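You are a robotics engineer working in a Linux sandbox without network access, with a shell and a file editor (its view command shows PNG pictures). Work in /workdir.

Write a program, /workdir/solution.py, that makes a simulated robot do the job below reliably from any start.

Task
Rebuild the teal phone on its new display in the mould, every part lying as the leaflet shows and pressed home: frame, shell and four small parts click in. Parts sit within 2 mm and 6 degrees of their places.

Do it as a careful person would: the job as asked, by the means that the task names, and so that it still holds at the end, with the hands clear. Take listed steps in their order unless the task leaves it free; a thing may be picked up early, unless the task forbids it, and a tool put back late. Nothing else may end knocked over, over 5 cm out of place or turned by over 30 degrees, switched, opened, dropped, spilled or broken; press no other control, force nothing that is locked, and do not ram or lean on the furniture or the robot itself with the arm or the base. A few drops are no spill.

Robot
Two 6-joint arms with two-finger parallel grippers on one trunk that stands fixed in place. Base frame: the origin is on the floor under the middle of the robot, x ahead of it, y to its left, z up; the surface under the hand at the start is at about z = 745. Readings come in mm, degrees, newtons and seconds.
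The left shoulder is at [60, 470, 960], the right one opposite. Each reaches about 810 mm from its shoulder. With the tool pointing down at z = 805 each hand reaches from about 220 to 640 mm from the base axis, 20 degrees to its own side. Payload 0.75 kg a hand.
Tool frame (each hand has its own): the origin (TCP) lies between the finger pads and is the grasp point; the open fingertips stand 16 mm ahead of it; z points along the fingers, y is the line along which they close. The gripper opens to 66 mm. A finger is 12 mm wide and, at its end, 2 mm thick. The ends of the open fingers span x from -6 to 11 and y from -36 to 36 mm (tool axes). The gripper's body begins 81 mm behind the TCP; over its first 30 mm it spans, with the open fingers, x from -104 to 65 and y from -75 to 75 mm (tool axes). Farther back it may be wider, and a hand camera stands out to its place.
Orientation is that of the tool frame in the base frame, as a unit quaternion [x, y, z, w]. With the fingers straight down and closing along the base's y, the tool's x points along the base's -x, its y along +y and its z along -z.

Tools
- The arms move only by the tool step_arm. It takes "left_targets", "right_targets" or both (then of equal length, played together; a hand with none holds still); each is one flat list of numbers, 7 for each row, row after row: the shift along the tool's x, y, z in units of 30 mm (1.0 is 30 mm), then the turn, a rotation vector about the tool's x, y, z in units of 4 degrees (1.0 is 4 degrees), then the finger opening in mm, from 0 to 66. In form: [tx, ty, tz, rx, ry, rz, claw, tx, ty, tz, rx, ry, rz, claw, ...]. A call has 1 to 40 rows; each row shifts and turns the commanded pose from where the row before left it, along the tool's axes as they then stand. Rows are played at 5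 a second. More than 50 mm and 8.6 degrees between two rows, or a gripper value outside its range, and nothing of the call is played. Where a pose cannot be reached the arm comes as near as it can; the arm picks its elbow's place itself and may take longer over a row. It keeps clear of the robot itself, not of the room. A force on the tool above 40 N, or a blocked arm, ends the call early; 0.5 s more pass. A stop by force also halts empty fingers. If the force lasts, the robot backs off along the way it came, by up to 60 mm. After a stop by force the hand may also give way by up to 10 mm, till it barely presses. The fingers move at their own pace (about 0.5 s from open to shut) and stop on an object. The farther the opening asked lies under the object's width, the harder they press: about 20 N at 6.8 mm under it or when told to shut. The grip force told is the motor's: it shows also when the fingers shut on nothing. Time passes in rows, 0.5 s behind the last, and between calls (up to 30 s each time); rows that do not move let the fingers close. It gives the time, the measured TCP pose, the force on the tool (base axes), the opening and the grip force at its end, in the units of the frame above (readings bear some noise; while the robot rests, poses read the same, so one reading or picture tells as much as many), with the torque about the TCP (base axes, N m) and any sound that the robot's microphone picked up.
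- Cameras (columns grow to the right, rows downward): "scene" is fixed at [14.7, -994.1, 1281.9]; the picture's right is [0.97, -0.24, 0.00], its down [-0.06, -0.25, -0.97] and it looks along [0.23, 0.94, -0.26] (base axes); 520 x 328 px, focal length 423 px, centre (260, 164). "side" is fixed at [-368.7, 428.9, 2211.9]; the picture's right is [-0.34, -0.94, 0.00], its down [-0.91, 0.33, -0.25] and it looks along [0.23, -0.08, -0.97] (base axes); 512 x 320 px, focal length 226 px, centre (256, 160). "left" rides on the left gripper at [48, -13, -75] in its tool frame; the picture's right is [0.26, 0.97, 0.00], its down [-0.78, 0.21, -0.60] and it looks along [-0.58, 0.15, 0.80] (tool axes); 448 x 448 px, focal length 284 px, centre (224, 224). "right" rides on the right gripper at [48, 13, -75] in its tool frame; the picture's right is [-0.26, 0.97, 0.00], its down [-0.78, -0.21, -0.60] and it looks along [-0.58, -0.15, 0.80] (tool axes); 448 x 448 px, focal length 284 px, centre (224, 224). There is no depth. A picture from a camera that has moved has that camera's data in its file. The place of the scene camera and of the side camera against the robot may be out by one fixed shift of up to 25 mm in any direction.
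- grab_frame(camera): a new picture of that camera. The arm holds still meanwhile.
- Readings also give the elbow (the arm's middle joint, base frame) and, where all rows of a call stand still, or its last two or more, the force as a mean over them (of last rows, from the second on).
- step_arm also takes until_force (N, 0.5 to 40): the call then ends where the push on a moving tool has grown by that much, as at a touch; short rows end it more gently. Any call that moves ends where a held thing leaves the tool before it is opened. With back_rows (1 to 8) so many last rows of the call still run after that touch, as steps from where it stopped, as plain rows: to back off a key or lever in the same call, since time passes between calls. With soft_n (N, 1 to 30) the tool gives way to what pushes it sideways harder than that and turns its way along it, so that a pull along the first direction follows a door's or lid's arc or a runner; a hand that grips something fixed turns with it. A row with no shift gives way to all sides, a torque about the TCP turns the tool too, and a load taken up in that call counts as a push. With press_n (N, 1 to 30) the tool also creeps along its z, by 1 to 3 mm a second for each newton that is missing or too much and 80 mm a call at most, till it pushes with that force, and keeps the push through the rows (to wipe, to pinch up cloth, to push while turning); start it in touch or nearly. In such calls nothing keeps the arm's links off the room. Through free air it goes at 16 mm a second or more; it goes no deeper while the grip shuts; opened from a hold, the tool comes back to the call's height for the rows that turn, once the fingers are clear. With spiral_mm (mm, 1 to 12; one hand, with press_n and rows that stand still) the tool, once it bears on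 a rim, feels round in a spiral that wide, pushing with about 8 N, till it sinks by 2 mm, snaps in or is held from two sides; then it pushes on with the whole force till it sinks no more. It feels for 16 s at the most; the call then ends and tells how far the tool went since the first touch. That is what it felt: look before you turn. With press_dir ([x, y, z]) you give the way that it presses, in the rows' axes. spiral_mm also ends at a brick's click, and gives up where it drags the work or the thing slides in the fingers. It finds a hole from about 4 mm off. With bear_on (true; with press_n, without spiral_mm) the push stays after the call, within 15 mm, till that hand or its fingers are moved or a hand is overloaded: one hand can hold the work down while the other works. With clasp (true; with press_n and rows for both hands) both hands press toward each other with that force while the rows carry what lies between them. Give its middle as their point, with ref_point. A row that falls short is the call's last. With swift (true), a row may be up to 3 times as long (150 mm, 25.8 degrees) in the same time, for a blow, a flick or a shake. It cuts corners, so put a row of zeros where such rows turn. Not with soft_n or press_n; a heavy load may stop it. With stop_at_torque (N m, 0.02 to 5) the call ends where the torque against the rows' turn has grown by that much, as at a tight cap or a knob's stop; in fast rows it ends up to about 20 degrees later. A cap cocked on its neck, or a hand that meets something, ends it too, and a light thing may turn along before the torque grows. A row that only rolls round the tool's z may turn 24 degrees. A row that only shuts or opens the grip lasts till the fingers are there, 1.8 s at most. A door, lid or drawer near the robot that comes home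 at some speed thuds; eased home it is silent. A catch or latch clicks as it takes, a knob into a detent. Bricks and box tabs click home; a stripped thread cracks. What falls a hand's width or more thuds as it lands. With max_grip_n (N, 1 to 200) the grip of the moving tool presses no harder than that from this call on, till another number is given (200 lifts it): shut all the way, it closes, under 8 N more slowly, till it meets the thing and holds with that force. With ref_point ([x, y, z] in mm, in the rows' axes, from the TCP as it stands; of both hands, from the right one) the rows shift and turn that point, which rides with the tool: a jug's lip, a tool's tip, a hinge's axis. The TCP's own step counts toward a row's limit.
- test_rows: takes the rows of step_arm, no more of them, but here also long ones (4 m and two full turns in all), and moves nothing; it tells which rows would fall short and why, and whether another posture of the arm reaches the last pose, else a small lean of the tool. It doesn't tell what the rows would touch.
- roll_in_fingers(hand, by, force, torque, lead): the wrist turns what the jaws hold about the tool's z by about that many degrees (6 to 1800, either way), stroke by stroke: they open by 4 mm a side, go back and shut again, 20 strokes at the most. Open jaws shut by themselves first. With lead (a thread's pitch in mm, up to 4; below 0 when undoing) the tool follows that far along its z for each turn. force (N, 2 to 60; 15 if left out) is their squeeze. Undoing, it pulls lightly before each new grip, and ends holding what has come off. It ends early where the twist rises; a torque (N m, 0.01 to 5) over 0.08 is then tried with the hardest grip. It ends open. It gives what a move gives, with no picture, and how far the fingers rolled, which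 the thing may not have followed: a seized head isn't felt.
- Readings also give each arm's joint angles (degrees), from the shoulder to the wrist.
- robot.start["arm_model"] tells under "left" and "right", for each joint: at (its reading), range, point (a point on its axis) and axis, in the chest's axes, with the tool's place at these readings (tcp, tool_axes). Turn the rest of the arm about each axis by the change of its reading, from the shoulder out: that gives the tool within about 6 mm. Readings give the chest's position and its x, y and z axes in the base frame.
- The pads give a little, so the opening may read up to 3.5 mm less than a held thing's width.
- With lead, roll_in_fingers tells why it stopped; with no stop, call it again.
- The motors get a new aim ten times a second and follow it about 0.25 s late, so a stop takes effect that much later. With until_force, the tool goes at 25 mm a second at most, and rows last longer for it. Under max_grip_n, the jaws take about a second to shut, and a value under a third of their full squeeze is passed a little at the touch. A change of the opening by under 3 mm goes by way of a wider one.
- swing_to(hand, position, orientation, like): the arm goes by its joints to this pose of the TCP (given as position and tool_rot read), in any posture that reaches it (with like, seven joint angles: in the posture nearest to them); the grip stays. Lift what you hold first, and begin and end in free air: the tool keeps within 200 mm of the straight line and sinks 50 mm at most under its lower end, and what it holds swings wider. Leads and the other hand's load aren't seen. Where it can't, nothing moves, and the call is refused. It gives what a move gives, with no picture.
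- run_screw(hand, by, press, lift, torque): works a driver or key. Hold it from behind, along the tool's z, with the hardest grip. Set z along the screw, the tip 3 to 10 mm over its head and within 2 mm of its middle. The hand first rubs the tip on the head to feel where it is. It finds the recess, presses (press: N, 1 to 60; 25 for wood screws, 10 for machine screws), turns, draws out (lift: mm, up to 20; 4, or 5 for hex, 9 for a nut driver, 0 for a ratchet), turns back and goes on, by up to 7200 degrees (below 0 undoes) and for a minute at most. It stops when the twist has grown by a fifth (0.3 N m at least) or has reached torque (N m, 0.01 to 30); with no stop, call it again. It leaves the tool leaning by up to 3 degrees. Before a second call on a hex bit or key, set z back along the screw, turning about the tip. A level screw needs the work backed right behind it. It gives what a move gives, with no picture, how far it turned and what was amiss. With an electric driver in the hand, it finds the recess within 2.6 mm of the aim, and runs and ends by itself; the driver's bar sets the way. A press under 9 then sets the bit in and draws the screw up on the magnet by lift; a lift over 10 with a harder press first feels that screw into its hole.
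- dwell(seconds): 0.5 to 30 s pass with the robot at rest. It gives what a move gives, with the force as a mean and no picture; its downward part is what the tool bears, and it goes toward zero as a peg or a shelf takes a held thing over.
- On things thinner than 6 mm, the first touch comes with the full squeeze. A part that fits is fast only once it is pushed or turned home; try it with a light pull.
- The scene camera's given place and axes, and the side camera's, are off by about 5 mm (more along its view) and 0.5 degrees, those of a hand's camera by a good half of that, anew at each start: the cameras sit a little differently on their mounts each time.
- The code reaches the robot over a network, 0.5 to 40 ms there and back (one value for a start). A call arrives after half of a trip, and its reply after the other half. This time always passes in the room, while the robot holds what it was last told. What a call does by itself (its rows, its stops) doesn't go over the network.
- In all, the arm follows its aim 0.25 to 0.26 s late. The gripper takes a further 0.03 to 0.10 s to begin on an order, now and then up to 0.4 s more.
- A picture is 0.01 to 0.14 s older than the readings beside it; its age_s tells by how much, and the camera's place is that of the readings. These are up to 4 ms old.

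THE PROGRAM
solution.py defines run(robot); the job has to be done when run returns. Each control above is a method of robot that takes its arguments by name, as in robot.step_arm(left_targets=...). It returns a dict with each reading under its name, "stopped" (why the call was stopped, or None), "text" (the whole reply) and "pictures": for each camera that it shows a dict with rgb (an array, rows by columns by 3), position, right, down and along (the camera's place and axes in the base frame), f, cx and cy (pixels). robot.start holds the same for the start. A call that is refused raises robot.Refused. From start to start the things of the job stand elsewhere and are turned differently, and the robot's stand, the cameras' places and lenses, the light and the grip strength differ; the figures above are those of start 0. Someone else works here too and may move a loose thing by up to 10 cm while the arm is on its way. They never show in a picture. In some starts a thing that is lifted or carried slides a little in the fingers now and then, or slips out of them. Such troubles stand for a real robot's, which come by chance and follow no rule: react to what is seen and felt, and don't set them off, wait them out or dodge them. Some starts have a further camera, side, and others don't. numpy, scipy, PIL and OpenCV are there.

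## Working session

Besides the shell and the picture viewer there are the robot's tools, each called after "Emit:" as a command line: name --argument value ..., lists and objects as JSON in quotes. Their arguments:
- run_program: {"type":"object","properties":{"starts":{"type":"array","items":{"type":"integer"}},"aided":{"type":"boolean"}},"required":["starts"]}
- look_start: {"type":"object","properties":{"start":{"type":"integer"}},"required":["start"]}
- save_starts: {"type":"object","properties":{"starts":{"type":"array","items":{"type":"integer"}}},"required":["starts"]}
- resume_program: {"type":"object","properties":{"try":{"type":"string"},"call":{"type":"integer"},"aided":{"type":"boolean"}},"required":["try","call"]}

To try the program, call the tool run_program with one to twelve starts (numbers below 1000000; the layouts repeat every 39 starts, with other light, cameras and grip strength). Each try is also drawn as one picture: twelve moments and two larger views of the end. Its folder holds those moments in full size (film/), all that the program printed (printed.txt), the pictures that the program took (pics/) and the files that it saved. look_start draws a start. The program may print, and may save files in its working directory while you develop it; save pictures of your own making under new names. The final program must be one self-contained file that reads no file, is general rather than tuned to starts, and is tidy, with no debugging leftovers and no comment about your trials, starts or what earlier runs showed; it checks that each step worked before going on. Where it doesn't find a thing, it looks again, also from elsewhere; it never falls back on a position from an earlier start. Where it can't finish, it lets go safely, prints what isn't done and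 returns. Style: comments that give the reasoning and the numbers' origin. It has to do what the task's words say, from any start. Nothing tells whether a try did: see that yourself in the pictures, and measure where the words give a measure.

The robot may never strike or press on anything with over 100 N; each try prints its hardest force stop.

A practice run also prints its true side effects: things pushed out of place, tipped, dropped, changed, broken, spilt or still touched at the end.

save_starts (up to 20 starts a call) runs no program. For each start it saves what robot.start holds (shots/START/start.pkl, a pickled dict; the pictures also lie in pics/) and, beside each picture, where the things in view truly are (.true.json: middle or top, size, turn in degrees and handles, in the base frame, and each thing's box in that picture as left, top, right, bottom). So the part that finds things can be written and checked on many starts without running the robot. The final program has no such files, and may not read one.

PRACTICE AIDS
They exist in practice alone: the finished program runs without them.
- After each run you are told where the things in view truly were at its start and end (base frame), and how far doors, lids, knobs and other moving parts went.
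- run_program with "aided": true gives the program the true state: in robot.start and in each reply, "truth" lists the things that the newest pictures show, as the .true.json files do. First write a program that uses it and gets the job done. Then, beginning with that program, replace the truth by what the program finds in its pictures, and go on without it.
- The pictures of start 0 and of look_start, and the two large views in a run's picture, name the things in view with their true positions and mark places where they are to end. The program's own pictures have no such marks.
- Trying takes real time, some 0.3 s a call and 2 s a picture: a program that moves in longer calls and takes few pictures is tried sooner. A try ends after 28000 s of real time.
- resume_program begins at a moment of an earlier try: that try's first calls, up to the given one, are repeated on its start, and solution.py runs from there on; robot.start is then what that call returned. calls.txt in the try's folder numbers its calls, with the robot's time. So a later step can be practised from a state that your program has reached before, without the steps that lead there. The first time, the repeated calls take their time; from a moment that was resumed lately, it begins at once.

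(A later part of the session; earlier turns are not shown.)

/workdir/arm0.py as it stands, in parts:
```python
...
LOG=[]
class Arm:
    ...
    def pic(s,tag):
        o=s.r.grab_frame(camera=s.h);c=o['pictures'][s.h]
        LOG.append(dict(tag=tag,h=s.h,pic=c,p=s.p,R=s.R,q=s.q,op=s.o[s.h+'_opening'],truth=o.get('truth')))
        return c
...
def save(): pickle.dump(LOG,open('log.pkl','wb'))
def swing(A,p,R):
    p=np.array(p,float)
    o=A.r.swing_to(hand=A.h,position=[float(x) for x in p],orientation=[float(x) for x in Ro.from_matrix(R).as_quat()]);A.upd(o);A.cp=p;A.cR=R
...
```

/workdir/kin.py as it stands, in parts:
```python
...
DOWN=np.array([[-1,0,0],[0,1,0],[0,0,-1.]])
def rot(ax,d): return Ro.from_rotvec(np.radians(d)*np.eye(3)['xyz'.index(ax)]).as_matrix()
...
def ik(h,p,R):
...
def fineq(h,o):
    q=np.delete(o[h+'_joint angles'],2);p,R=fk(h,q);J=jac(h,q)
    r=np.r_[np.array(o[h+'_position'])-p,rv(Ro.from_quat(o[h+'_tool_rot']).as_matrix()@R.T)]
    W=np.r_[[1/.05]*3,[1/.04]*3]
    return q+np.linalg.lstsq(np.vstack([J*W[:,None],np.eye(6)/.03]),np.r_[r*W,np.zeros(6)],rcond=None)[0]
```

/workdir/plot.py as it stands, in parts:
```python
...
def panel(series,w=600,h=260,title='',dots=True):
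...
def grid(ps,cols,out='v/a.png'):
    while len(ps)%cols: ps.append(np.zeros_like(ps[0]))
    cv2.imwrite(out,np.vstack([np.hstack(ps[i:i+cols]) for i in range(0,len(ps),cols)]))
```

View /workdir/v/b.png

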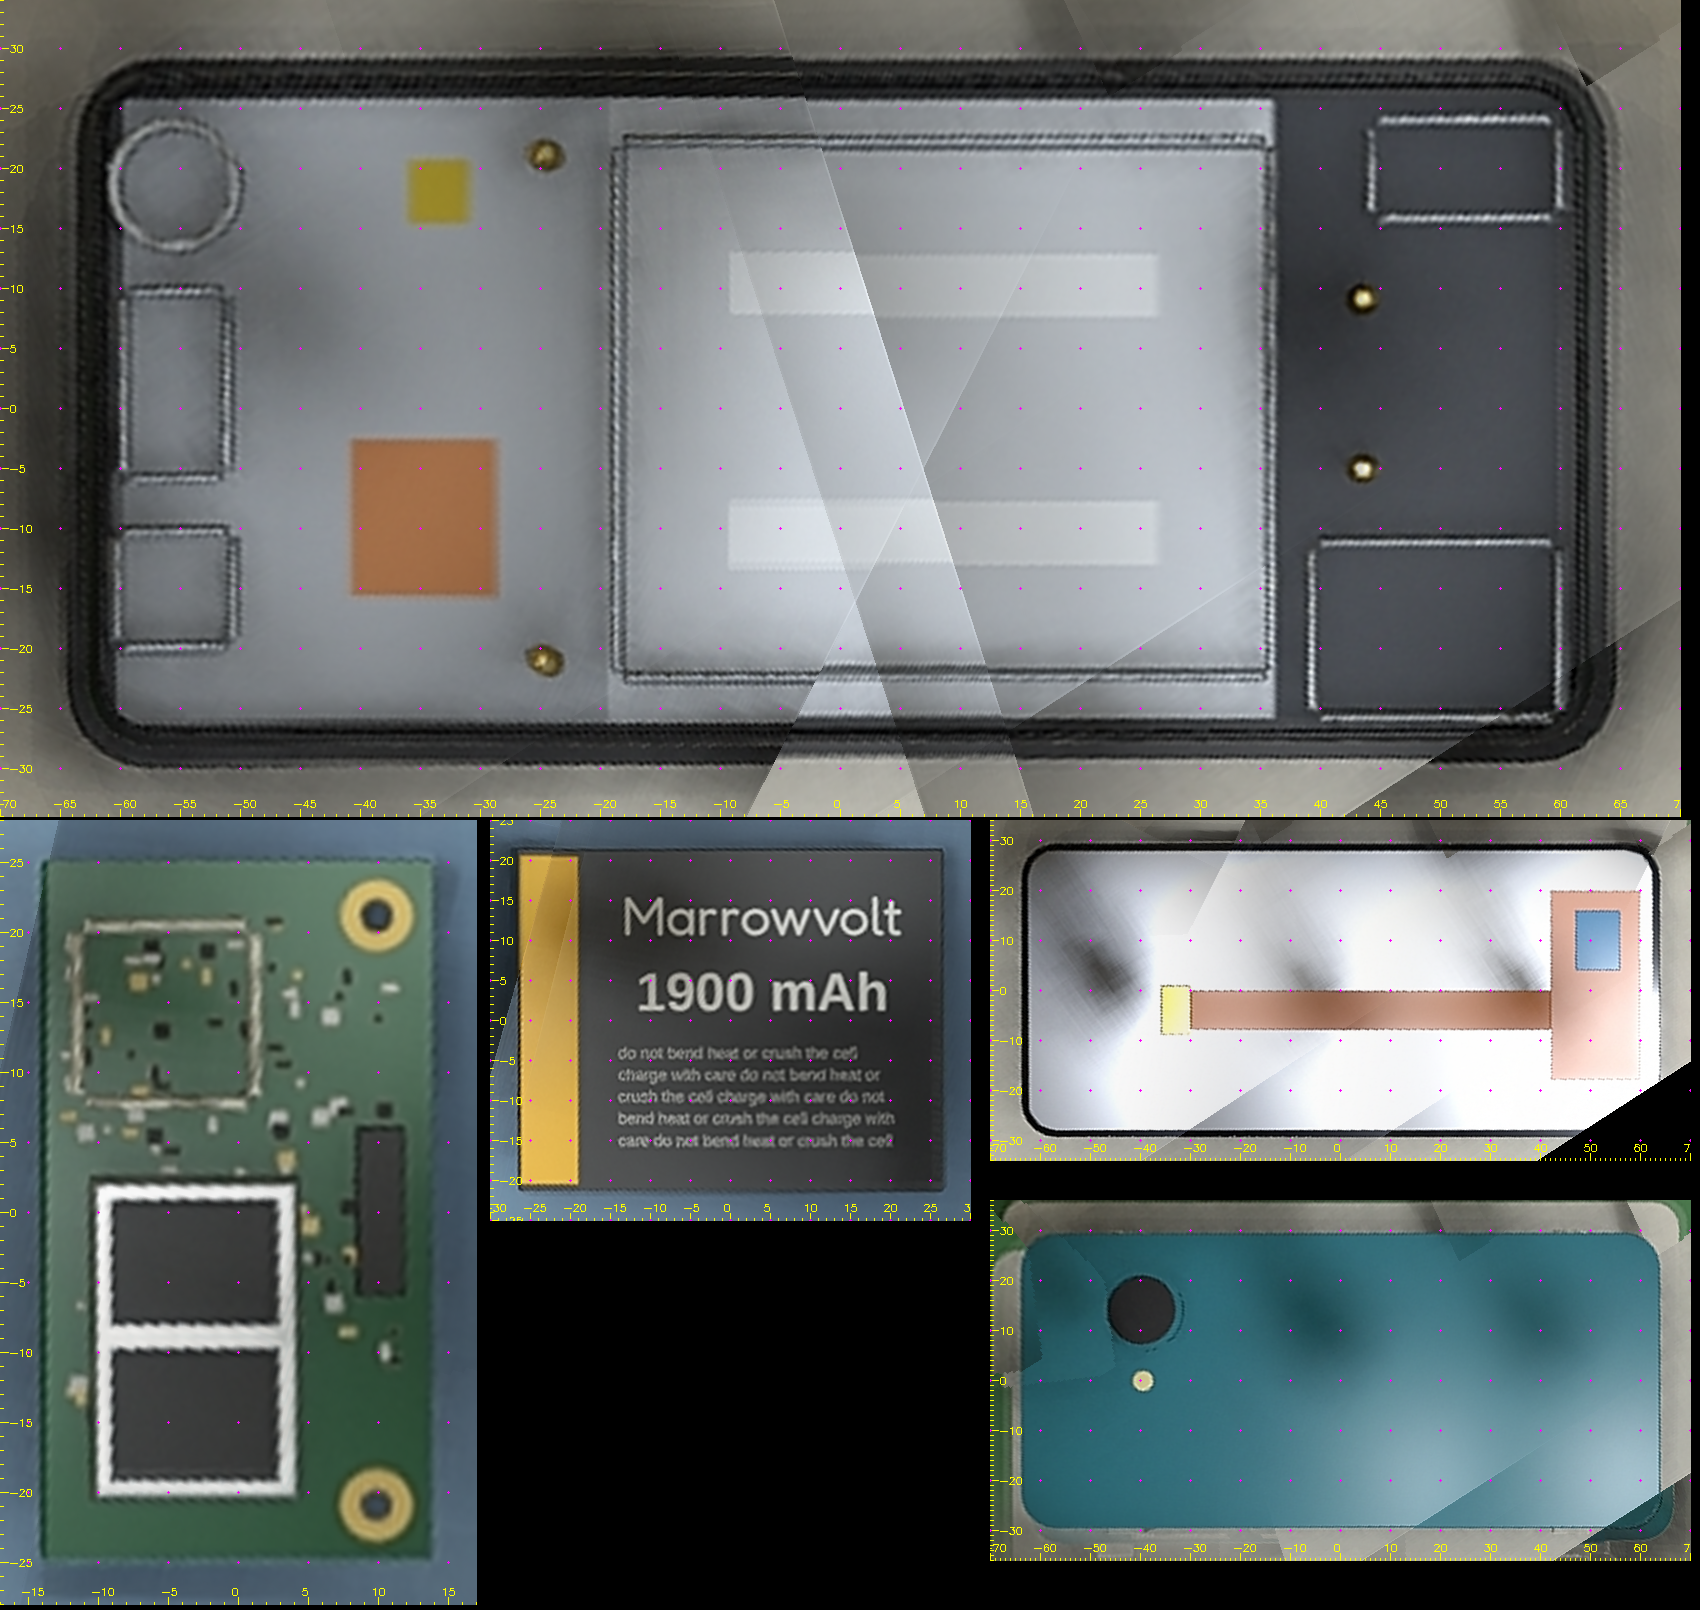

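View /workdir/v/a.png

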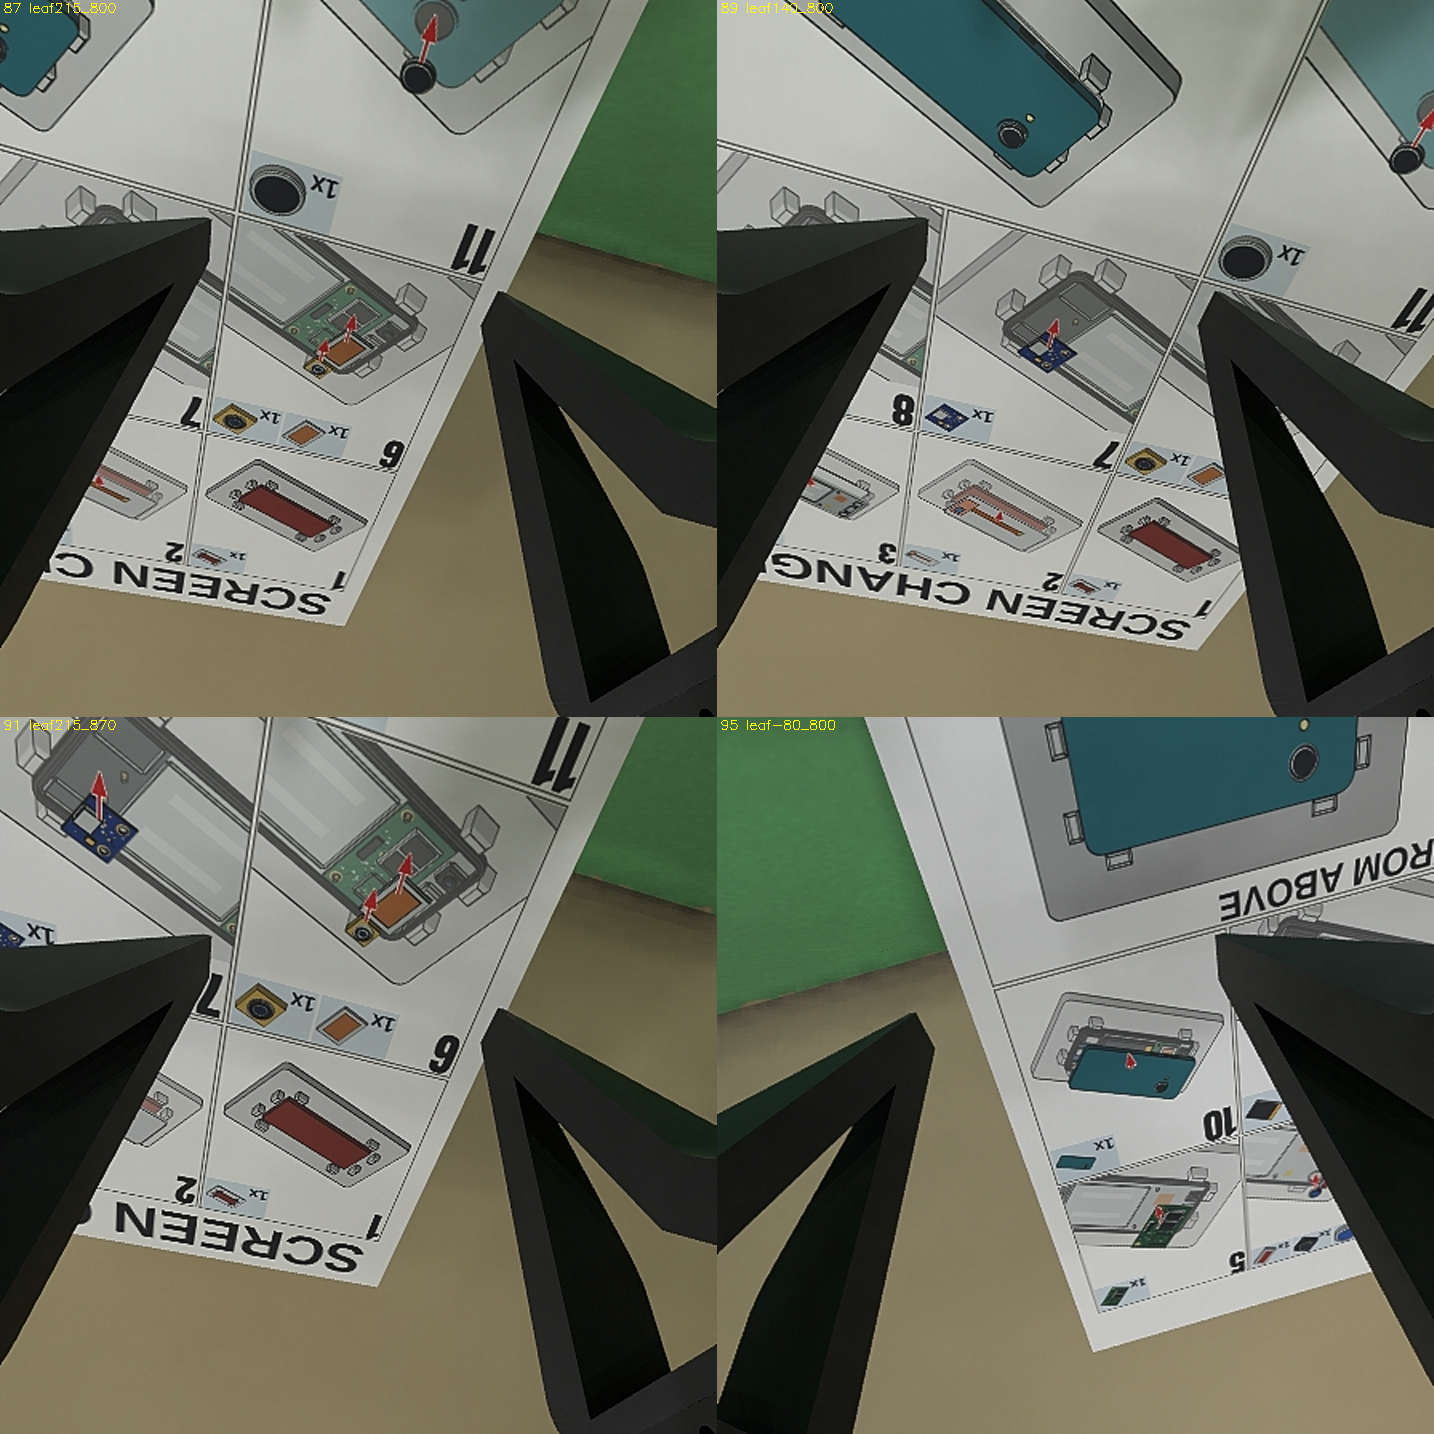

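```bash
cd /workdir && cat e2.py an2.py plot.py; cat runs/008_start31/printed.txt | head -50; cat tab.py geo.py
```

```text
def run(robot):
    t0=time.time()
    L=Arm(robot,'left')
    p=np.array([490,140,860.]);R=rot('y',-12)@DOWN
    o=robot.swing_to(hand='left',position=list(p),orientation=list(Ro.from_matrix(R).as_quat()));L.upd(o);L.cp=p;L.cR=R
    def go(P,Q,**k):
        L.go(P,Q,**k);LOG[-1]['qc']=ik('left',P,Q)
    for d,step in (([0,0,25],40),([0,0,25],5),([8,8,0],40),([2,2,0],40)):
        for i in range(10):
            L.go(p+d,R)
            go(p,R,step=step)
    for i in range(20):
        go(p,R@rot('z',3*(i%2)))
    for i in range(20):
        go(p+[0,0,-i],R)
    save()
from kin import *;from plot import *
import sys
ps=[]
L=[e for e in pickle.load(open(f'runs/{sys.argv[1]}/log.pkl','rb')) if 'qc' in e]
qc=np.array([e['qc'] for e in L]);q=np.array([fineq('left',e['o']) for e in L])
p=np.array([e['o']['left_position'] for e in L]);cp=np.array([e['cp'] for e in L])
n=np.arange(len(L))
for j in range(6):
    ps.append(panel([(n,qc[:,j]),(n,q[:,j])],title=f'q{j}'))
for j in range(3):ps.append(panel([(n,cp[:,j]),(n,p[:,j])],title=f'p{j}'))
grid(ps,3)
import cv2,numpy as np
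COL=[(200,0,0),(0,0,220),(0,150,0),(0,140,255),(160,0,160),(90,90,90)]
def panel(series,w=600,h=260,title='',dots=True):
    im=np.full((h,w,3),255,np.uint8)
    X=np.concatenate([np.asarray(s[0],float) for s in series]);Y=np.concatenate([np.asarray(s[1],float) for s in series])
    x0,x1,y0,y1=X.min(),X.max()+1e-9,Y.min(),Y.max()+1e-9
    f=lambda x,y:(int(45+(x-x0)/(x1-x0)*(w-55)),int(h-20-(y-y0)/(y1-y0)*(h-35)))
    def ticks(a,b):
        st=10**np.floor(np.log10((b-a)/2));st*= 1 if (b-a)/st<8 else 2
        return np.arange(np.ceil(a/st),b/st)*st
    for y in ticks(y0,y1):
        cv2.line(im,f(x0,y),f(x1,y),(225,225,225));cv2.putText(im,f'{y:.3g}',(2,f(x0,y)[1]+4),0,.35,(0,0,0))
    for x in ticks(x0,x1):
        cv2.line(im,f(x,y0),f(x,y1),(225,225,225));cv2.putText(im,f'{x:.4g}',(f(x,y0)[0]-8,h-5),0,.35,(0,0,0))
    for k,s in enumerate(series):
        P=[f(x,y) for x,y in zip(s[0],s[1])]
        if len(s)<3: cv2.polylines(im,[np.array(P)],False,COL[k%6],1,cv2.LINE_AA)
        if dots:
            for p in P: cv2.circle(im,p,2,COL[k%6],-1)
    cv2.putText(im,title,(60,12),0,.45,(0,0,0));return im
def grid(ps,cols,out='v/a.png'):
    while len(ps)%cols: ps.append(np.zeros_like(ps[0]))
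    cv2.imwrite(out,np.vstack([np.hstack(ps[i:i+cols]) for i in range(0,len(ps),cols)]))
import json,glob,pickle,numpy as np
for s in range(39):
    T={}
    for f in glob.glob(f'shots/{s}/pics/*.true.json'):
        for t in json.load(open(f))['things']: T[t['name']]=t
    d=pickle.load(open(f'shots/{s}/start.pkl','rb'))
    o=f'{s:2d} '
    for n in ['display mould','panel rest','module rest']:
        o+= f"{n[:7]} {T[n]['centre']} {T[n]['yaw']} | " if n in T else '-- | '
    print(o,len(T),list(d['pictures']),d['left_position'],d['right_position'],round(d['pictures']['left']['f']),round(d['pictures']['right']['f']))
    if s in(1,2):
        for t in T.values(): print('    ',t)
import numpy as np, json, cv2
def cam(j):
    if isinstance(j,str): j=json.load(open(j))
    return np.array(j['position']),np.array([j['right'],j['down'],j['along']]).T,j['f'],j['cx'],j['cy']
def ray(c,u,v,z):
    p,R,f,cx,cy=c; d=R@np.array([(u-cx)/f,(v-cy)/f,1]); return p+d*(z-p[2])/d[2]
def proj(c,P):
    p,R,f,cx,cy=c; q=(np.asarray(P,float)-p)@R; return q[...,:2]/q[...,2:]*f+[cx,cy]
```

```bash
cd /workdir && python3 tab.py | head -60
```

```text
 0 -- | panel r [508.0, 303.0, 751.0] -89.0 | module  [490.0, -155.0, 751.0] -66.0 |  16 ['scene', 'right', 'left', 'side'] [354.3, 222.4, 1074.8] [330.8, -121.2, 1019.9] 284 284
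 1 display [560.0, 205.0, 758.0] -90.0 | -- | module  [536.0, -77.0, 751.0] -66.0 |  16 ['scene', 'right', 'left', 'side'] [345.2, 234.8, 1003.8] [350.4, -39.4, 1008.3] 284 284
     {'name': 'small display', 'centre': [445.0, 420.0, 759.0], 'size': [128.0, 59.0, 2.0], 'yaw': -94.0, 'tilt': 0, 'foot_top_z': [758.0, 760.0], 'box': [270, 184, 370, 235]}
     {'name': 'earpiece', 'centre': [452.0, -80.0, 760.0], 'size': [7.0, 14.0, 4.0], 'yaw': -66.0, 'tilt': 0, 'foot_top_z': [758.0, 762.0]}
     {'name': 'selfie camera', 'centre': [470.0, -122.0, 760.0], 'size': [8.0, 8.0, 5.0], 'yaw': -66.0, 'tilt': 0, 'foot_top_z': [758.0, 763.0]}
     {'name': 'vibration motor', 'centre': [433.0, -37.0, 760.0], 'size': [9.0, 9.0, 4.0], 'yaw': -66.0, 'tilt': 0, 'foot_top_z': [758.0, 762.0]}
     {'name': 'main board', 'centre': [558.0, 11.0, 759.0], 'size': [28.0, 50.0, 2.0], 'yaw': -66.0, 'tilt': 0, 'foot_top_z': [758.0, 760.0]}
     {'name': 'charging board', 'centre': [581.0, -40.0, 760.0], 'size': [20.0, 22.0, 4.0], 'yaw': -66.0, 'tilt': 0, 'foot_top_z': [758.0, 762.0]}
     {'name': 'headphone jack', 'centre': [491.0, -169.0, 760.0], 'size': [14.0, 7.0, 4.0], 'yaw': -66.0, 'tilt': 0, 'foot_top_z': [758.0, 762.0]}
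     {'name': 'slim battery', 'centre': [611.0, -108.0, 760.0], 'size': [53.0, 43.0, 5.0], 'yaw': -66.0, 'tilt': 0, 'foot_top_z': [758.0, 763.0]}
     {'name': 'mid frame', 'centre': [535.0, 414.0, 760.0], 'size': [128.0, 59.0, 5.0], 'yaw': -94.0, 'tilt': 0, 'foot_top_z': [758.0, 763.0], 'box': [241, 237, 318, 288]}
     {'name': 'main camera', 'centre': [484.0, -15.0, 760.0], 'size': [11.0, 11.0, 4.0], 'yaw': -66.0, 'tilt': 0, 'foot_top_z': [758.0, 762.0]}
     {'name': 'shield lid', 'centre': [505.0, -62.0, 759.0], 'size': [17.0, 25.0, 2.0], 'yaw': -66.0, 'tilt': 0, 'foot_top_z': [758.0, 760.0]}
     {'name': 'loudspeaker', 'centre': [527.0, -112.0, 760.0], 'size': [19.0, 13.0, 4.0], 'yaw': -66.0, 'tilt': 0, 'foot_top_z': [758.0, 762.0]}
     {'name': 'teal phone shell', 'centre': [625.0, 407.0, 762.0], 'size': [128.0, 59.0, 7.0], 'yaw': -94.0, 'tilt': 0, 'foot_top_z': [758.0, 765.0], 'box': [217, 280, 299, 324]}
     {'name': 'camera glass', 'centre': [548.0, -159.0, 759.0], 'size': [13.0, 13.0, 3.0], 'yaw': -66.0, 'tilt': 0, 'foot_top_z': [758.0, 761.0]}
     {'name': 'module rest', 'centre': [536.0, -77.0, 751.0], 'size': [206.0, 204.0, 13.0], 'yaw': -66.0, 'tilt': 0, 'foot_top_z': [745.0, 758.0]}
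     {'name': 'display mould', 'centre': [560.0, 205.0, 758.0], 'size': [176.0, 106.0, 27.0], 'yaw': -90.0, 'tilt': 0, 'foot_top_z': [745.0, 772.0], 'box': [93, 197, 215, 280]}
 2 display [510.0, 105.0, 758.0] -90.0 | panel r [493.0, 351.0, 751.0] -100.0 | module  [507.0, -164.0, 751.0] -83.0 |  16 ['scene', 'right', 'left', 'side'] [357.9, 214.8, 1052.5] [347.1, -61.1, 1006.9] 284 284
     {'name': 'small display', 'centre': [404.0, 367.0, 759.0], 'size': [128.0, 59.0, 2.0], 'yaw': -100.0, 'tilt': 0, 'foot_top_z': [758.0, 760.0], 'box': [273, 83, 378, 155]}
     {'name': 'earpiece', 'centre': [425.0, -142.0, 760.0], 'size': [7.0, 14.0, 4.0], 'yaw': -83.0, 'tilt': 0, 'foot_top_z': [758.0, 762.0]}
     {'name': 'selfie camera', 'centre': [431.0, -187.0, 760.0], 'size': [8.0, 8.0, 5.0], 'yaw': -83.0, 'tilt': 0, 'foot_top_z': [758.0, 763.0]}
     {'name': 'vibration motor', 'centre': [420.0, -96.0, 760.0], 'size': [9.0, 9.0, 4.0], 'yaw': -83.0, 'tilt': 0, 'foot_top_z': [758.0, 762.0]}
     {'name': 'main board', 'centre': [554.0, -86.0, 759.0], 'size': [28.0, 50.0, 2.0], 'yaw': -83.0, 'tilt': 0, 'foot_top_z': [758.0, 760.0]}
     {'name': 'charging board', 'centre': [560.0, -141.0, 760.0], 'size': [20.0, 22.0, 4.0], 'yaw': -83.0, 'tilt': 0, 'foot_top_z': [758.0, 762.0]}
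     {'name': 'headphone jack', 'centre': [437.0, -239.0, 760.0], 'size': [14.0, 7.0, 4.0], 'yaw': -83.0, 'tilt': 0, 'foot_top_z': [758.0, 762.0]}
     {'name': 'slim battery', 'centre': [569.0, -215.0, 760.0], 'size': [53.0, 43.0, 5.0], 'yaw': -83.0, 'tilt': 0, 'foot_top_z': [758.0, 763.0]}
     {'name': 'mid frame', 'centre': [493.0, 351.0, 760.0], 'size': [128.0, 59.0, 5.0], 'yaw': -100.0, 'tilt': 0, 'foot_top_z': [758.0, 763.0], 'box': [248, 151, 340, 202]}
     {'name': 'main camera', 'centre': [475.0, -89.0, 760.0], 'size': [11.0, 11.0, 4.0], 'yaw': -83.0, 'tilt': 0, 'foot_top_z': [758.0, 762.0]}
     {'name': 'shield lid', 'centre': [482.0, -141.0, 759.0], 'size': [17.0, 25.0, 2.0], 'yaw': -83.0, 'tilt': 0, 'foot_top_z': [758.0, 760.0]}
     {'name': 'loudspeaker', 'centre': [488.0, -194.0, 760.0], 'size': [19.0, 13.0, 4.0], 'yaw': -83.0, 'tilt': 0, 'foot_top_z': [758.0, 762.0]}
     {'name': 'teal phone shell', 'centre': [581.0, 334.0, 762.0], 'size': [128.0, 59.0, 7.0], 'yaw': -100.0, 'tilt': 0, 'foot_top_z': [758.0, 765.0], 'box': [228, 203, 309, 248]}
     {'name': 'module rest', 'centre': [507.0, -164.0, 751.0], 'size': [206.0, 204.0, 13.0], 'yaw': -83.0, 'tilt': 0, 'foot_top_z': [745.0, 758.0]}
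     {'name': 'display mould', 'centre': [510.0, 105.0, 758.0], 'size': [176.0, 106.0, 27.0], 'yaw': -90.0, 'tilt': 0, 'foot_top_z': [745.0, 772.0], 'box': [52, 126, 189, 209]}
     {'name': 'panel rest', 'centre': [493.0, 351.0, 751.0], 'size': [150.0, 262.0, 13.0], 'yaw': -100.0, 'tilt': 0, 'foot_top_z': [745.0, 758.0], 'box': [220, 68, 386, 248]}
 3 display [510.0, 105.0, 758.0] -90.0 | -- | module  [532.0, -144.0, 751.0] -95.0 |  16 ['scene', 'right', 'left', 'side'] [302.5, 183.5, 1074.0] [339.7, -93.6, 1010.3] 284 284
 4 display [510.0, 105.0, 758.0] -90.0 | panel r [528.0, 307.0, 751.0] -81.0 | module  [498.0, -143.0, 751.0] -82.0 |  16 ['scene', 'right', 'left', 'side'] [450.3, 285.4, 983.8] [343.2, -79.5, 984.1] 284 284
 5 display [510.0, 105.0, 758.0] -90.0 | panel r [437.0, 312.0, 751.0] -91.0 | -- |  16 ['scene', 'right', 'left', 'side'] [373.1, 186.4, 1000.4] [341.1, -88.0, 1026.1] 284 284
 6 display [510.0, 105.0, 758.0] -90.0 | -- | module  [438.0, -153.0, 751.0] -106.0 |  16 ['scene', 'right', 'left', 'side'] [365.0, 201.3, 981.5] [334.4, -110.9, 1009.8] 284 284
 7 display [510.0, 105.0, 758.0] -90.0 | panel r [527.0, 346.0, 751.0] -83.0 | -- |  16 ['scene', 'right', 'left', 'side'] [409.1, 231.9, 990.2] [337.8, -100.6, 1028.0] 284 284
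 8 -- | panel r [513.0, 382.0, 751.0] -71.0 | module  [548.0, -115.0, 751.0] -92.0 |  16 ['scene', 'right', 'left', 'side'] [427.7, 331.3, 1024.4] [345.4, -68.2, 996.9] 284 284
 9 display [510.0, 105.0, 758.0] -90.0 | panel r [540.0, 305.0, 751.0] -96.0 | module  [473.0, -182.0, 751.0] -70.0 |  16 ['scene', 'right', 'left', 'side'] [304.5, 179.9, 1074.1] [341.1, -89.5, 1027.4] 284 284
10 -- | panel r [563.0, 315.0, 751.0] -101.0 | module  [421.0, -104.0, 751.0] -91.0 |  16 ['scene', 'right', 'left', 'side'] [400.6, 326.5, 987.8] [336.5, -104.7, 1043.9] 284 284
11 display [510.0, 105.0, 758.0] -90.0 | -- | module  [507.0, -128.0, 751.0] -74.0 |  16 ['scene', 'right', 'left', 'side'] [350.3, 227.3, 1064.8] [342.9, -82.1, 1029.5] 284 284
12 display [510.0, 105.0, 758.0] -90.0 | panel r [475.0, 368.0, 751.0] -68.0 | -- |  9 ['scene', 'right', 'left', 'side'] [444.7, 308.0, 1016.3] [364.2, -668.3, 1050.9] 284 284
13 display [510.0, 105.0, 758.0] -90.0 | panel r [539.0, 350.0, 751.0] -92.0 | module  [483.0, -160.0, 751.0] -72.0 |  16 ['scene', 'right', 'left', 'side'] [374.5, 184.4, 1014.5] [278.3, -75.7, 1061.1] 284 284
14 display [510.0, 105.0, 758.0] -90.0 | panel r [486.0, 361.0, 751.0] -96.0 | -- |  9 ['scene', 'right', 'left', 'side'] [387.2, 280.8, 991.0] [359.4, -674.5, 1039.2] 284 284
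15 display [510.0, 105.0, 758.0] -90.0 | panel r [479.0, 361.0, 751.0] -96.0 | module  [542.0, -153.0, 751.0] -88.0 |  15 ['scene', 'right', 'left', 'side'] [308.5, 172.9, 1052.5] [345.4, -69.8, 985.3] 284 284
16 display [560.0, 105.0, 758.0] -90.0 | panel r [462.0, 333.0, 751.0] -69.0 | module  [570.0, -161.0, 751.0] -84.0 |  16 ['scene', 'right', 'left', 'side'] [313.5, 164.1, 1078.2] [329.9, -123.7, 1051.9] 284 284
17 display [510.0, 155.0, 758.0] -90.0 | panel r [549.0, 376.0, 751.0] -97.0 | module  [481.0, -124.0, 751.0] -124.0 |  16 ['scene', 'right', 'left', 'side'] [425.4, 382.0, 1056.1] [280.2, -67.3, 1058.6] 284 284
18 display [560.0, 155.0, 758.0] -90.0 | panel r [602.0, 391.0, 751.0] -71.0 | module  [458.0, -91.0, 751.0] -68.0 |  16 ['scene', 'right', 'left', 'side'] [477.3, 347.3, 997.2] [280.7, -66.2, 1087.5] 284 284
19 display [510.0, 105.0, 758.0] -90.0 | panel r [535.0, 330.0, 751.0] -81.0 | -- |  16 ['scene', 'right', 'left', 'side'] [375.6, 237.8, 984.7] [325.6, -135.0, 1060.1] 284 284
20 -- | panel r [462.0, 363.0, 751.0] -106.0 | module  [438.0, -151.0, 751.0] -96.0 |  16 ['scene', 'right', 'left', 'side'] [355.9, 218.3, 1022.6] [339.2, -94.9, 1014.8] 284 284
21 -- | panel r [590.0, 345.0, 751.0] -69.0 | module  [513.0, -144.0, 751.0] -86.0 |  16 ['scene', 'right', 'left', 'side'] [388.3, 264.0, 1060.7] [340.5, -92.9, 1027.2] 284 284
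22 display [510.0, 105.0, 758.0] -90.0 | panel r [525.0, 350.0, 751.0] -97.0 | -- |  16 ['scene', 'right', 'left', 'side'] [390.1, 256.5, 988.8] [334.3, -112.4, 1003.4] 284 284
23 -- | panel r [460.0, 384.0, 751.0] -91.0 | module  [558.0, -102.0, 751.0] -59.0 |  16 ['scene', 'right', 'left', 'side'] [358.0, 276.6, 1081.1] [339.2, -95.9, 1016.2] 284 284
24 display [510.0, 105.0, 758.0] -90.0 | panel r [522.0, 370.0, 751.0] -109.0 | -- |  9 ['scene', 'right', 'left', 'side'] [310.9, 168.6, 1049.7] [363.2, -666.6, 976.4] 284 284
25 -- | panel r [555.0, 334.0, 751.0] -98.0 | module  [559.0, -146.0, 751.0] -106.0 |  16 ['scene', 'right', 'left', 'side'] [429.1, 320.1, 1039.5] [344.1, -76.5, 1021.4] 284 284
26 display [610.0, 155.0, 758.0] -90.0 | panel r [500.0, 397.0, 751.0] -67.0 | module  [499.0, -92.0, 751.0] -68.0 |  16 ['scene', 'right', 'left', 'side'] [456.8, 314.7, 1001.8] [351.8, -25.2, 999.6] 284 284
27 display [510.0, 105.0, 758.0] -90.0 | panel r [439.0, 354.0, 751.0] -96.0 | -- |  16 ['scene', 'right', 'left', 'side'] [368.1, 196.5, 1012.6] [345.6, -71.3, 1028.5] 284 284
```

```bash
cd /workdir && cat e1.py | head -60; python3 an2.py 008_start31
```

```text
def run(robot):
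    t0=time.time()
    L=Arm(robot,'left');Rr=Arm(robot,'right')
    for op in (50,35,20,8,0,66):
        L.go(L.cp,op=op,hold=4);L.pic(f'fing{op}')
        Rr.go(Rr.cp,op=op,hold=4);Rr.pic(f'fing{op}')
    print(time.time()-t0)
    T={'disp':[391,335,760],'frame':[475,368,761],'shell':[559,401,765]}
    ux=rot('z',-68)[:,0]
    for n,c in T.items():
        L.look(n+'_all',c,rot('z',22+15)@rot('y',8)@DOWN,150)
        for k in (-40,0,40):
            L.look(n+f'_{k}',np.array(c)+k*ux,rot('z',22+15)@rot('y',8)@DOWN,115)
    c=np.array(T['frame'])
    for yaw in (-90,-45,45,90):
        for k in (-45,45):
            L.look(f'frame_o{yaw}_{k}',c+k*ux,rot('z',yaw+22)@rot('y',-12)@DOWN,115,v=150)
    L.go([480,250,900],DOWN)
    c=np.array([510,105,765.])
    L.look('mould_all',c,rot('z',15)@rot('y',-5)@DOWN,190)
    for yaw in (15,-45,-90):
      for k in (55,0,-55):
        L.look(f'mould{yaw}_{k}',c+[0,k,0],rot('z',yaw)@rot('y',-15)@DOWN,125,v=120,zmin=805)
    L.go([480,200,900],DOWN)
    for z in (800,870,950):
      for y in (215,140,70,0):
        x=806+(z-878)*0.4
        L.look(f'leaf{y}_{z}',[x,y,z],rot('z',-5)@rot('y',-55)@DOWN,165,zmin=830)
    L.go([450,300,950],rot('y',-20)@DOWN)
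    print(time.time()-t0)
    Rr.go([400,-400,1000],DOWN)
    for z in (800,870,950):
      for y in (-80,-20):
        x=806+(z-878)*0.4
        Rr.look(f'leaf{y}_{z}',[x,y,z],rot('z',10)@rot('y',-55)@DOWN,190,zmin=830)
    Rr.go([480,-200,900],DOWN)
    c=np.array([558,-137,760.]);Rt=rot('z',-88)
    Rr.look('tray_all',c,rot('z',-15)@DOWN,260,v=100)
    P={'ear':(-32,-79),'selfie':(14,-79),'vib':(-78,-79),'jack':(66,-79),'cam':(-78,-22),'shield':(-25,-22),'speaker':(28,-22),'glass':(80,-22),'main':(-72,56),'charge':(-16,56),'batt':(58,56)}
    for n,xy in P.items():
        Rr.look(n,c+Rt@[xy[0],xy[1],0],rot('z',-15)@DOWN,105,v=85,zmin=788)
    for n,xy in P.items():
        Rr.look(n+'_o',c+Rt@[xy[0],xy[1],0],rot('z',35)@rot('y',-22)@DOWN,105,v=170,zmin=792)
    print(time.time()-t0)
    save()
```

View /workdir/v/a.png

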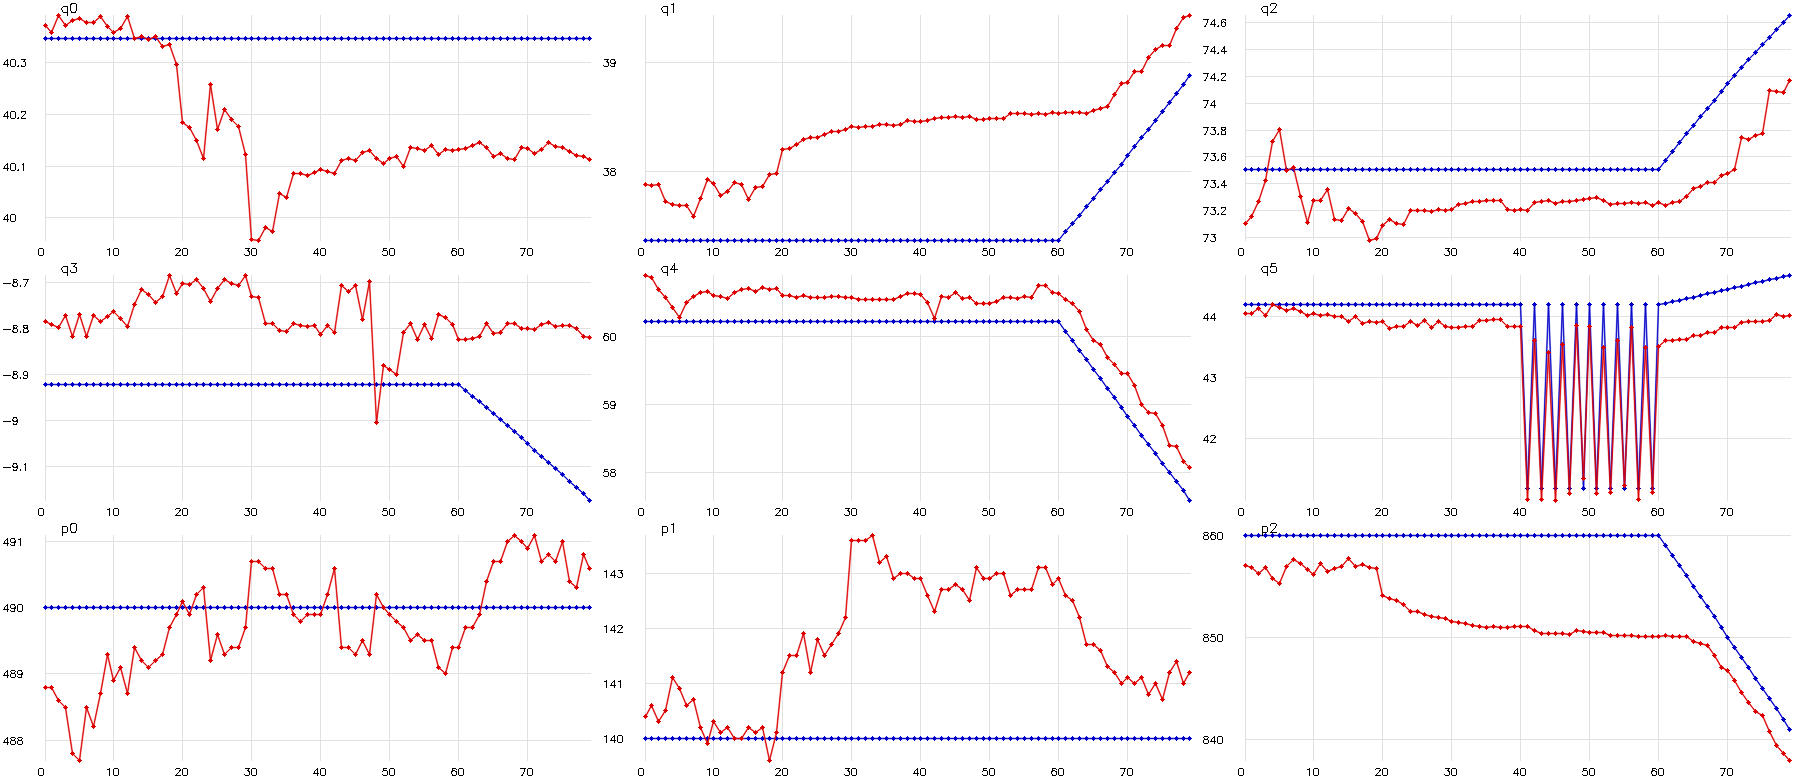

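```bash
cd /workdir && cat > e4.py <<'E'
def run(robot):
    L=Arm(robot,'left')
    R=rot('z',22+180)@rot('y',15)@DOWN
    R=rot('z',22)@rot('y',-5)@DOWN
    p=np.array([470,366,800.])
    swing(L,p+[0,0,60],R)
    def go(P,Q,pic=False,**k):
        L.go(P,Q,**k);LOG[-1]['qc']=ik('left',P,Q)
        if pic:L.pic('m')
    go(p,R)
    for i in range(25):go(p,R,i%5==0)
    k=0
    for d in ([1,0,0],[0,1,0]):
        for s,n in ((1,16),(-1,32),(1,16)):
            for i in range(n):
                p=p+np.array(d)*s*.25;go(p,R,k%2==0);k+=1
    for i in range(20):go(p,R@rot('z',.3*i),i%2==0)
    for i in range(20):go(p,R@rot('z',.3*(19-i)),i%2==0)
    for i in range(15):go(p,R,hold=6)
    save()
E
cat kin.py arm0.py e4.py > solution.py
```

```text
(no output)
```

Emit:
run_program --starts '[12]'

```text
start 12: the program ran to its end; ended at 178 s after 299 calls; force stops 0; side effects: none; picture: runs/010_start12/film.png
truly, at the start (base frame, mm): small display middle [391.0, 335.0, 759.0], turned -68.0 degrees; main board middle [612.0, -63.0, 759.0], turned -88.0 degrees; slim battery middle [616.0, -193.0, 760.0], turned -88.0 degrees; mid frame middle [475.0, 368.0, 760.0], turned -68.0 degrees; teal phone shell middle [559.0, 401.0, 762.0], turned -68.0 degrees; panel rest middle [475.0, 368.0, 751.0], turned -68.0 degrees; display mould middle [510.0, 105.0, 758.0], turned -90.0 degrees; red phone middle [650.0, -675.0, 785.0], turned -90.0 degrees; yellow phone middle [650.0, -765.0, 785.0], turned -90.0 degrees
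truly, at the end (base frame, mm): small display middle [391.0, 335.0, 759.0], turned -68.0 degrees; main board middle [612.0, -63.0, 759.0], turned -88.0 degrees; slim battery middle [616.0, -193.0, 760.0], turned -88.0 degrees; mid frame middle [475.0, 368.0, 760.0], turned -68.0 degrees; teal phone shell middle [559.0, 401.0, 762.0], turned -68.0 degrees; panel rest middle [475.0, 368.0, 751.0], turned -68.0 degrees; display mould middle [510.0, 105.0, 758.0], turned -90.0 degrees; red phone middle [650.0, -675.0, 785.0], turned -90.0 degrees; yellow phone middle [650.0, -765.0, 785.0], turned -90.0 degrees; phone leaflet middle [806.0, 71.0, 878.0], turned -92.0 degrees
```

```bash
cd /workdir && cat > an3.py <<'E'
from kin import *;from plot import *
import sys
ps=[]
L=[e for e in pickle.load(open(f'runs/{sys.argv[1]}/log.pkl','rb')) if 'qc' in e]
qc=np.array([e['qc'] for e in L]);q=np.array([fineq('left',e['o']) for e in L])
p=np.array([e['o']['left_position'] for e in L]);cp=np.array([e['cp'] for e in L])
n=np.arange(len(L))
for j in range(6):
    ps.append(panel([(n,qc[:,j]),(n,q[:,j])],w=900,h=280,title=f'q{j}'))
for j in range(3):ps.append(panel([(n,cp[:,j]),(n,p[:,j])],w=900,h=280,title=f'p{j}'))
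F=np.array([e['o']['left_contact_force'] for e in L])
ps.append(panel([(n,F[:,j]) for j in range(3)],w=900,h=280,title='F'))
grid(ps,2)
print(L[5]['o']['text'])
E
python3 an3.py 010_start12
```

```text
t: 6.1
left_position: [467.5, 366.8, 795.9]
left_tool_rot: [-0.19, 0.981, 0.012, 0.037]
left_contact_force: [1.4, -0.7, 2.7]
left_mean force: [0.52, 0.38, 2.0]
left_torque: [0.0, 0.15, 0.06]
left_opening: 65.9
left_finger_force: 0.1
left_joint angles: [15.7, 27.2, 0.0, 105.8, -4.4, 44.0, 40.6]
left_elbow: [243.4, 421.2, 1197.7]
right_position: [364.3, -668.3, 1051.0]
right_tool_rot: [0.002, 1.0, 0.007, -0.011]
right_contact_force: [-1.3, 0.3, 0.0]
right_mean force: [-0.4, 0.37, -0.29]
right_torque: [-0.08, 0.02, -0.01]
right_opening: 65.7
right_finger_force: 0.0
right_joint angles: [-33.1, 1.8, 0.0, 89.6, -0.1, 90.2, -32.9]
right_elbow: [117.0, -507.4, 1257.7]
left joints allow a turn about the tool's z of: [210.0, -130.0]
chest position: [-0.0, 0.1, 959.9]
chest axes: [[1.0, 0.0, 0.0], [0.0, 1.0, 0.0], [0.0, 0.0, 1.0]]
```

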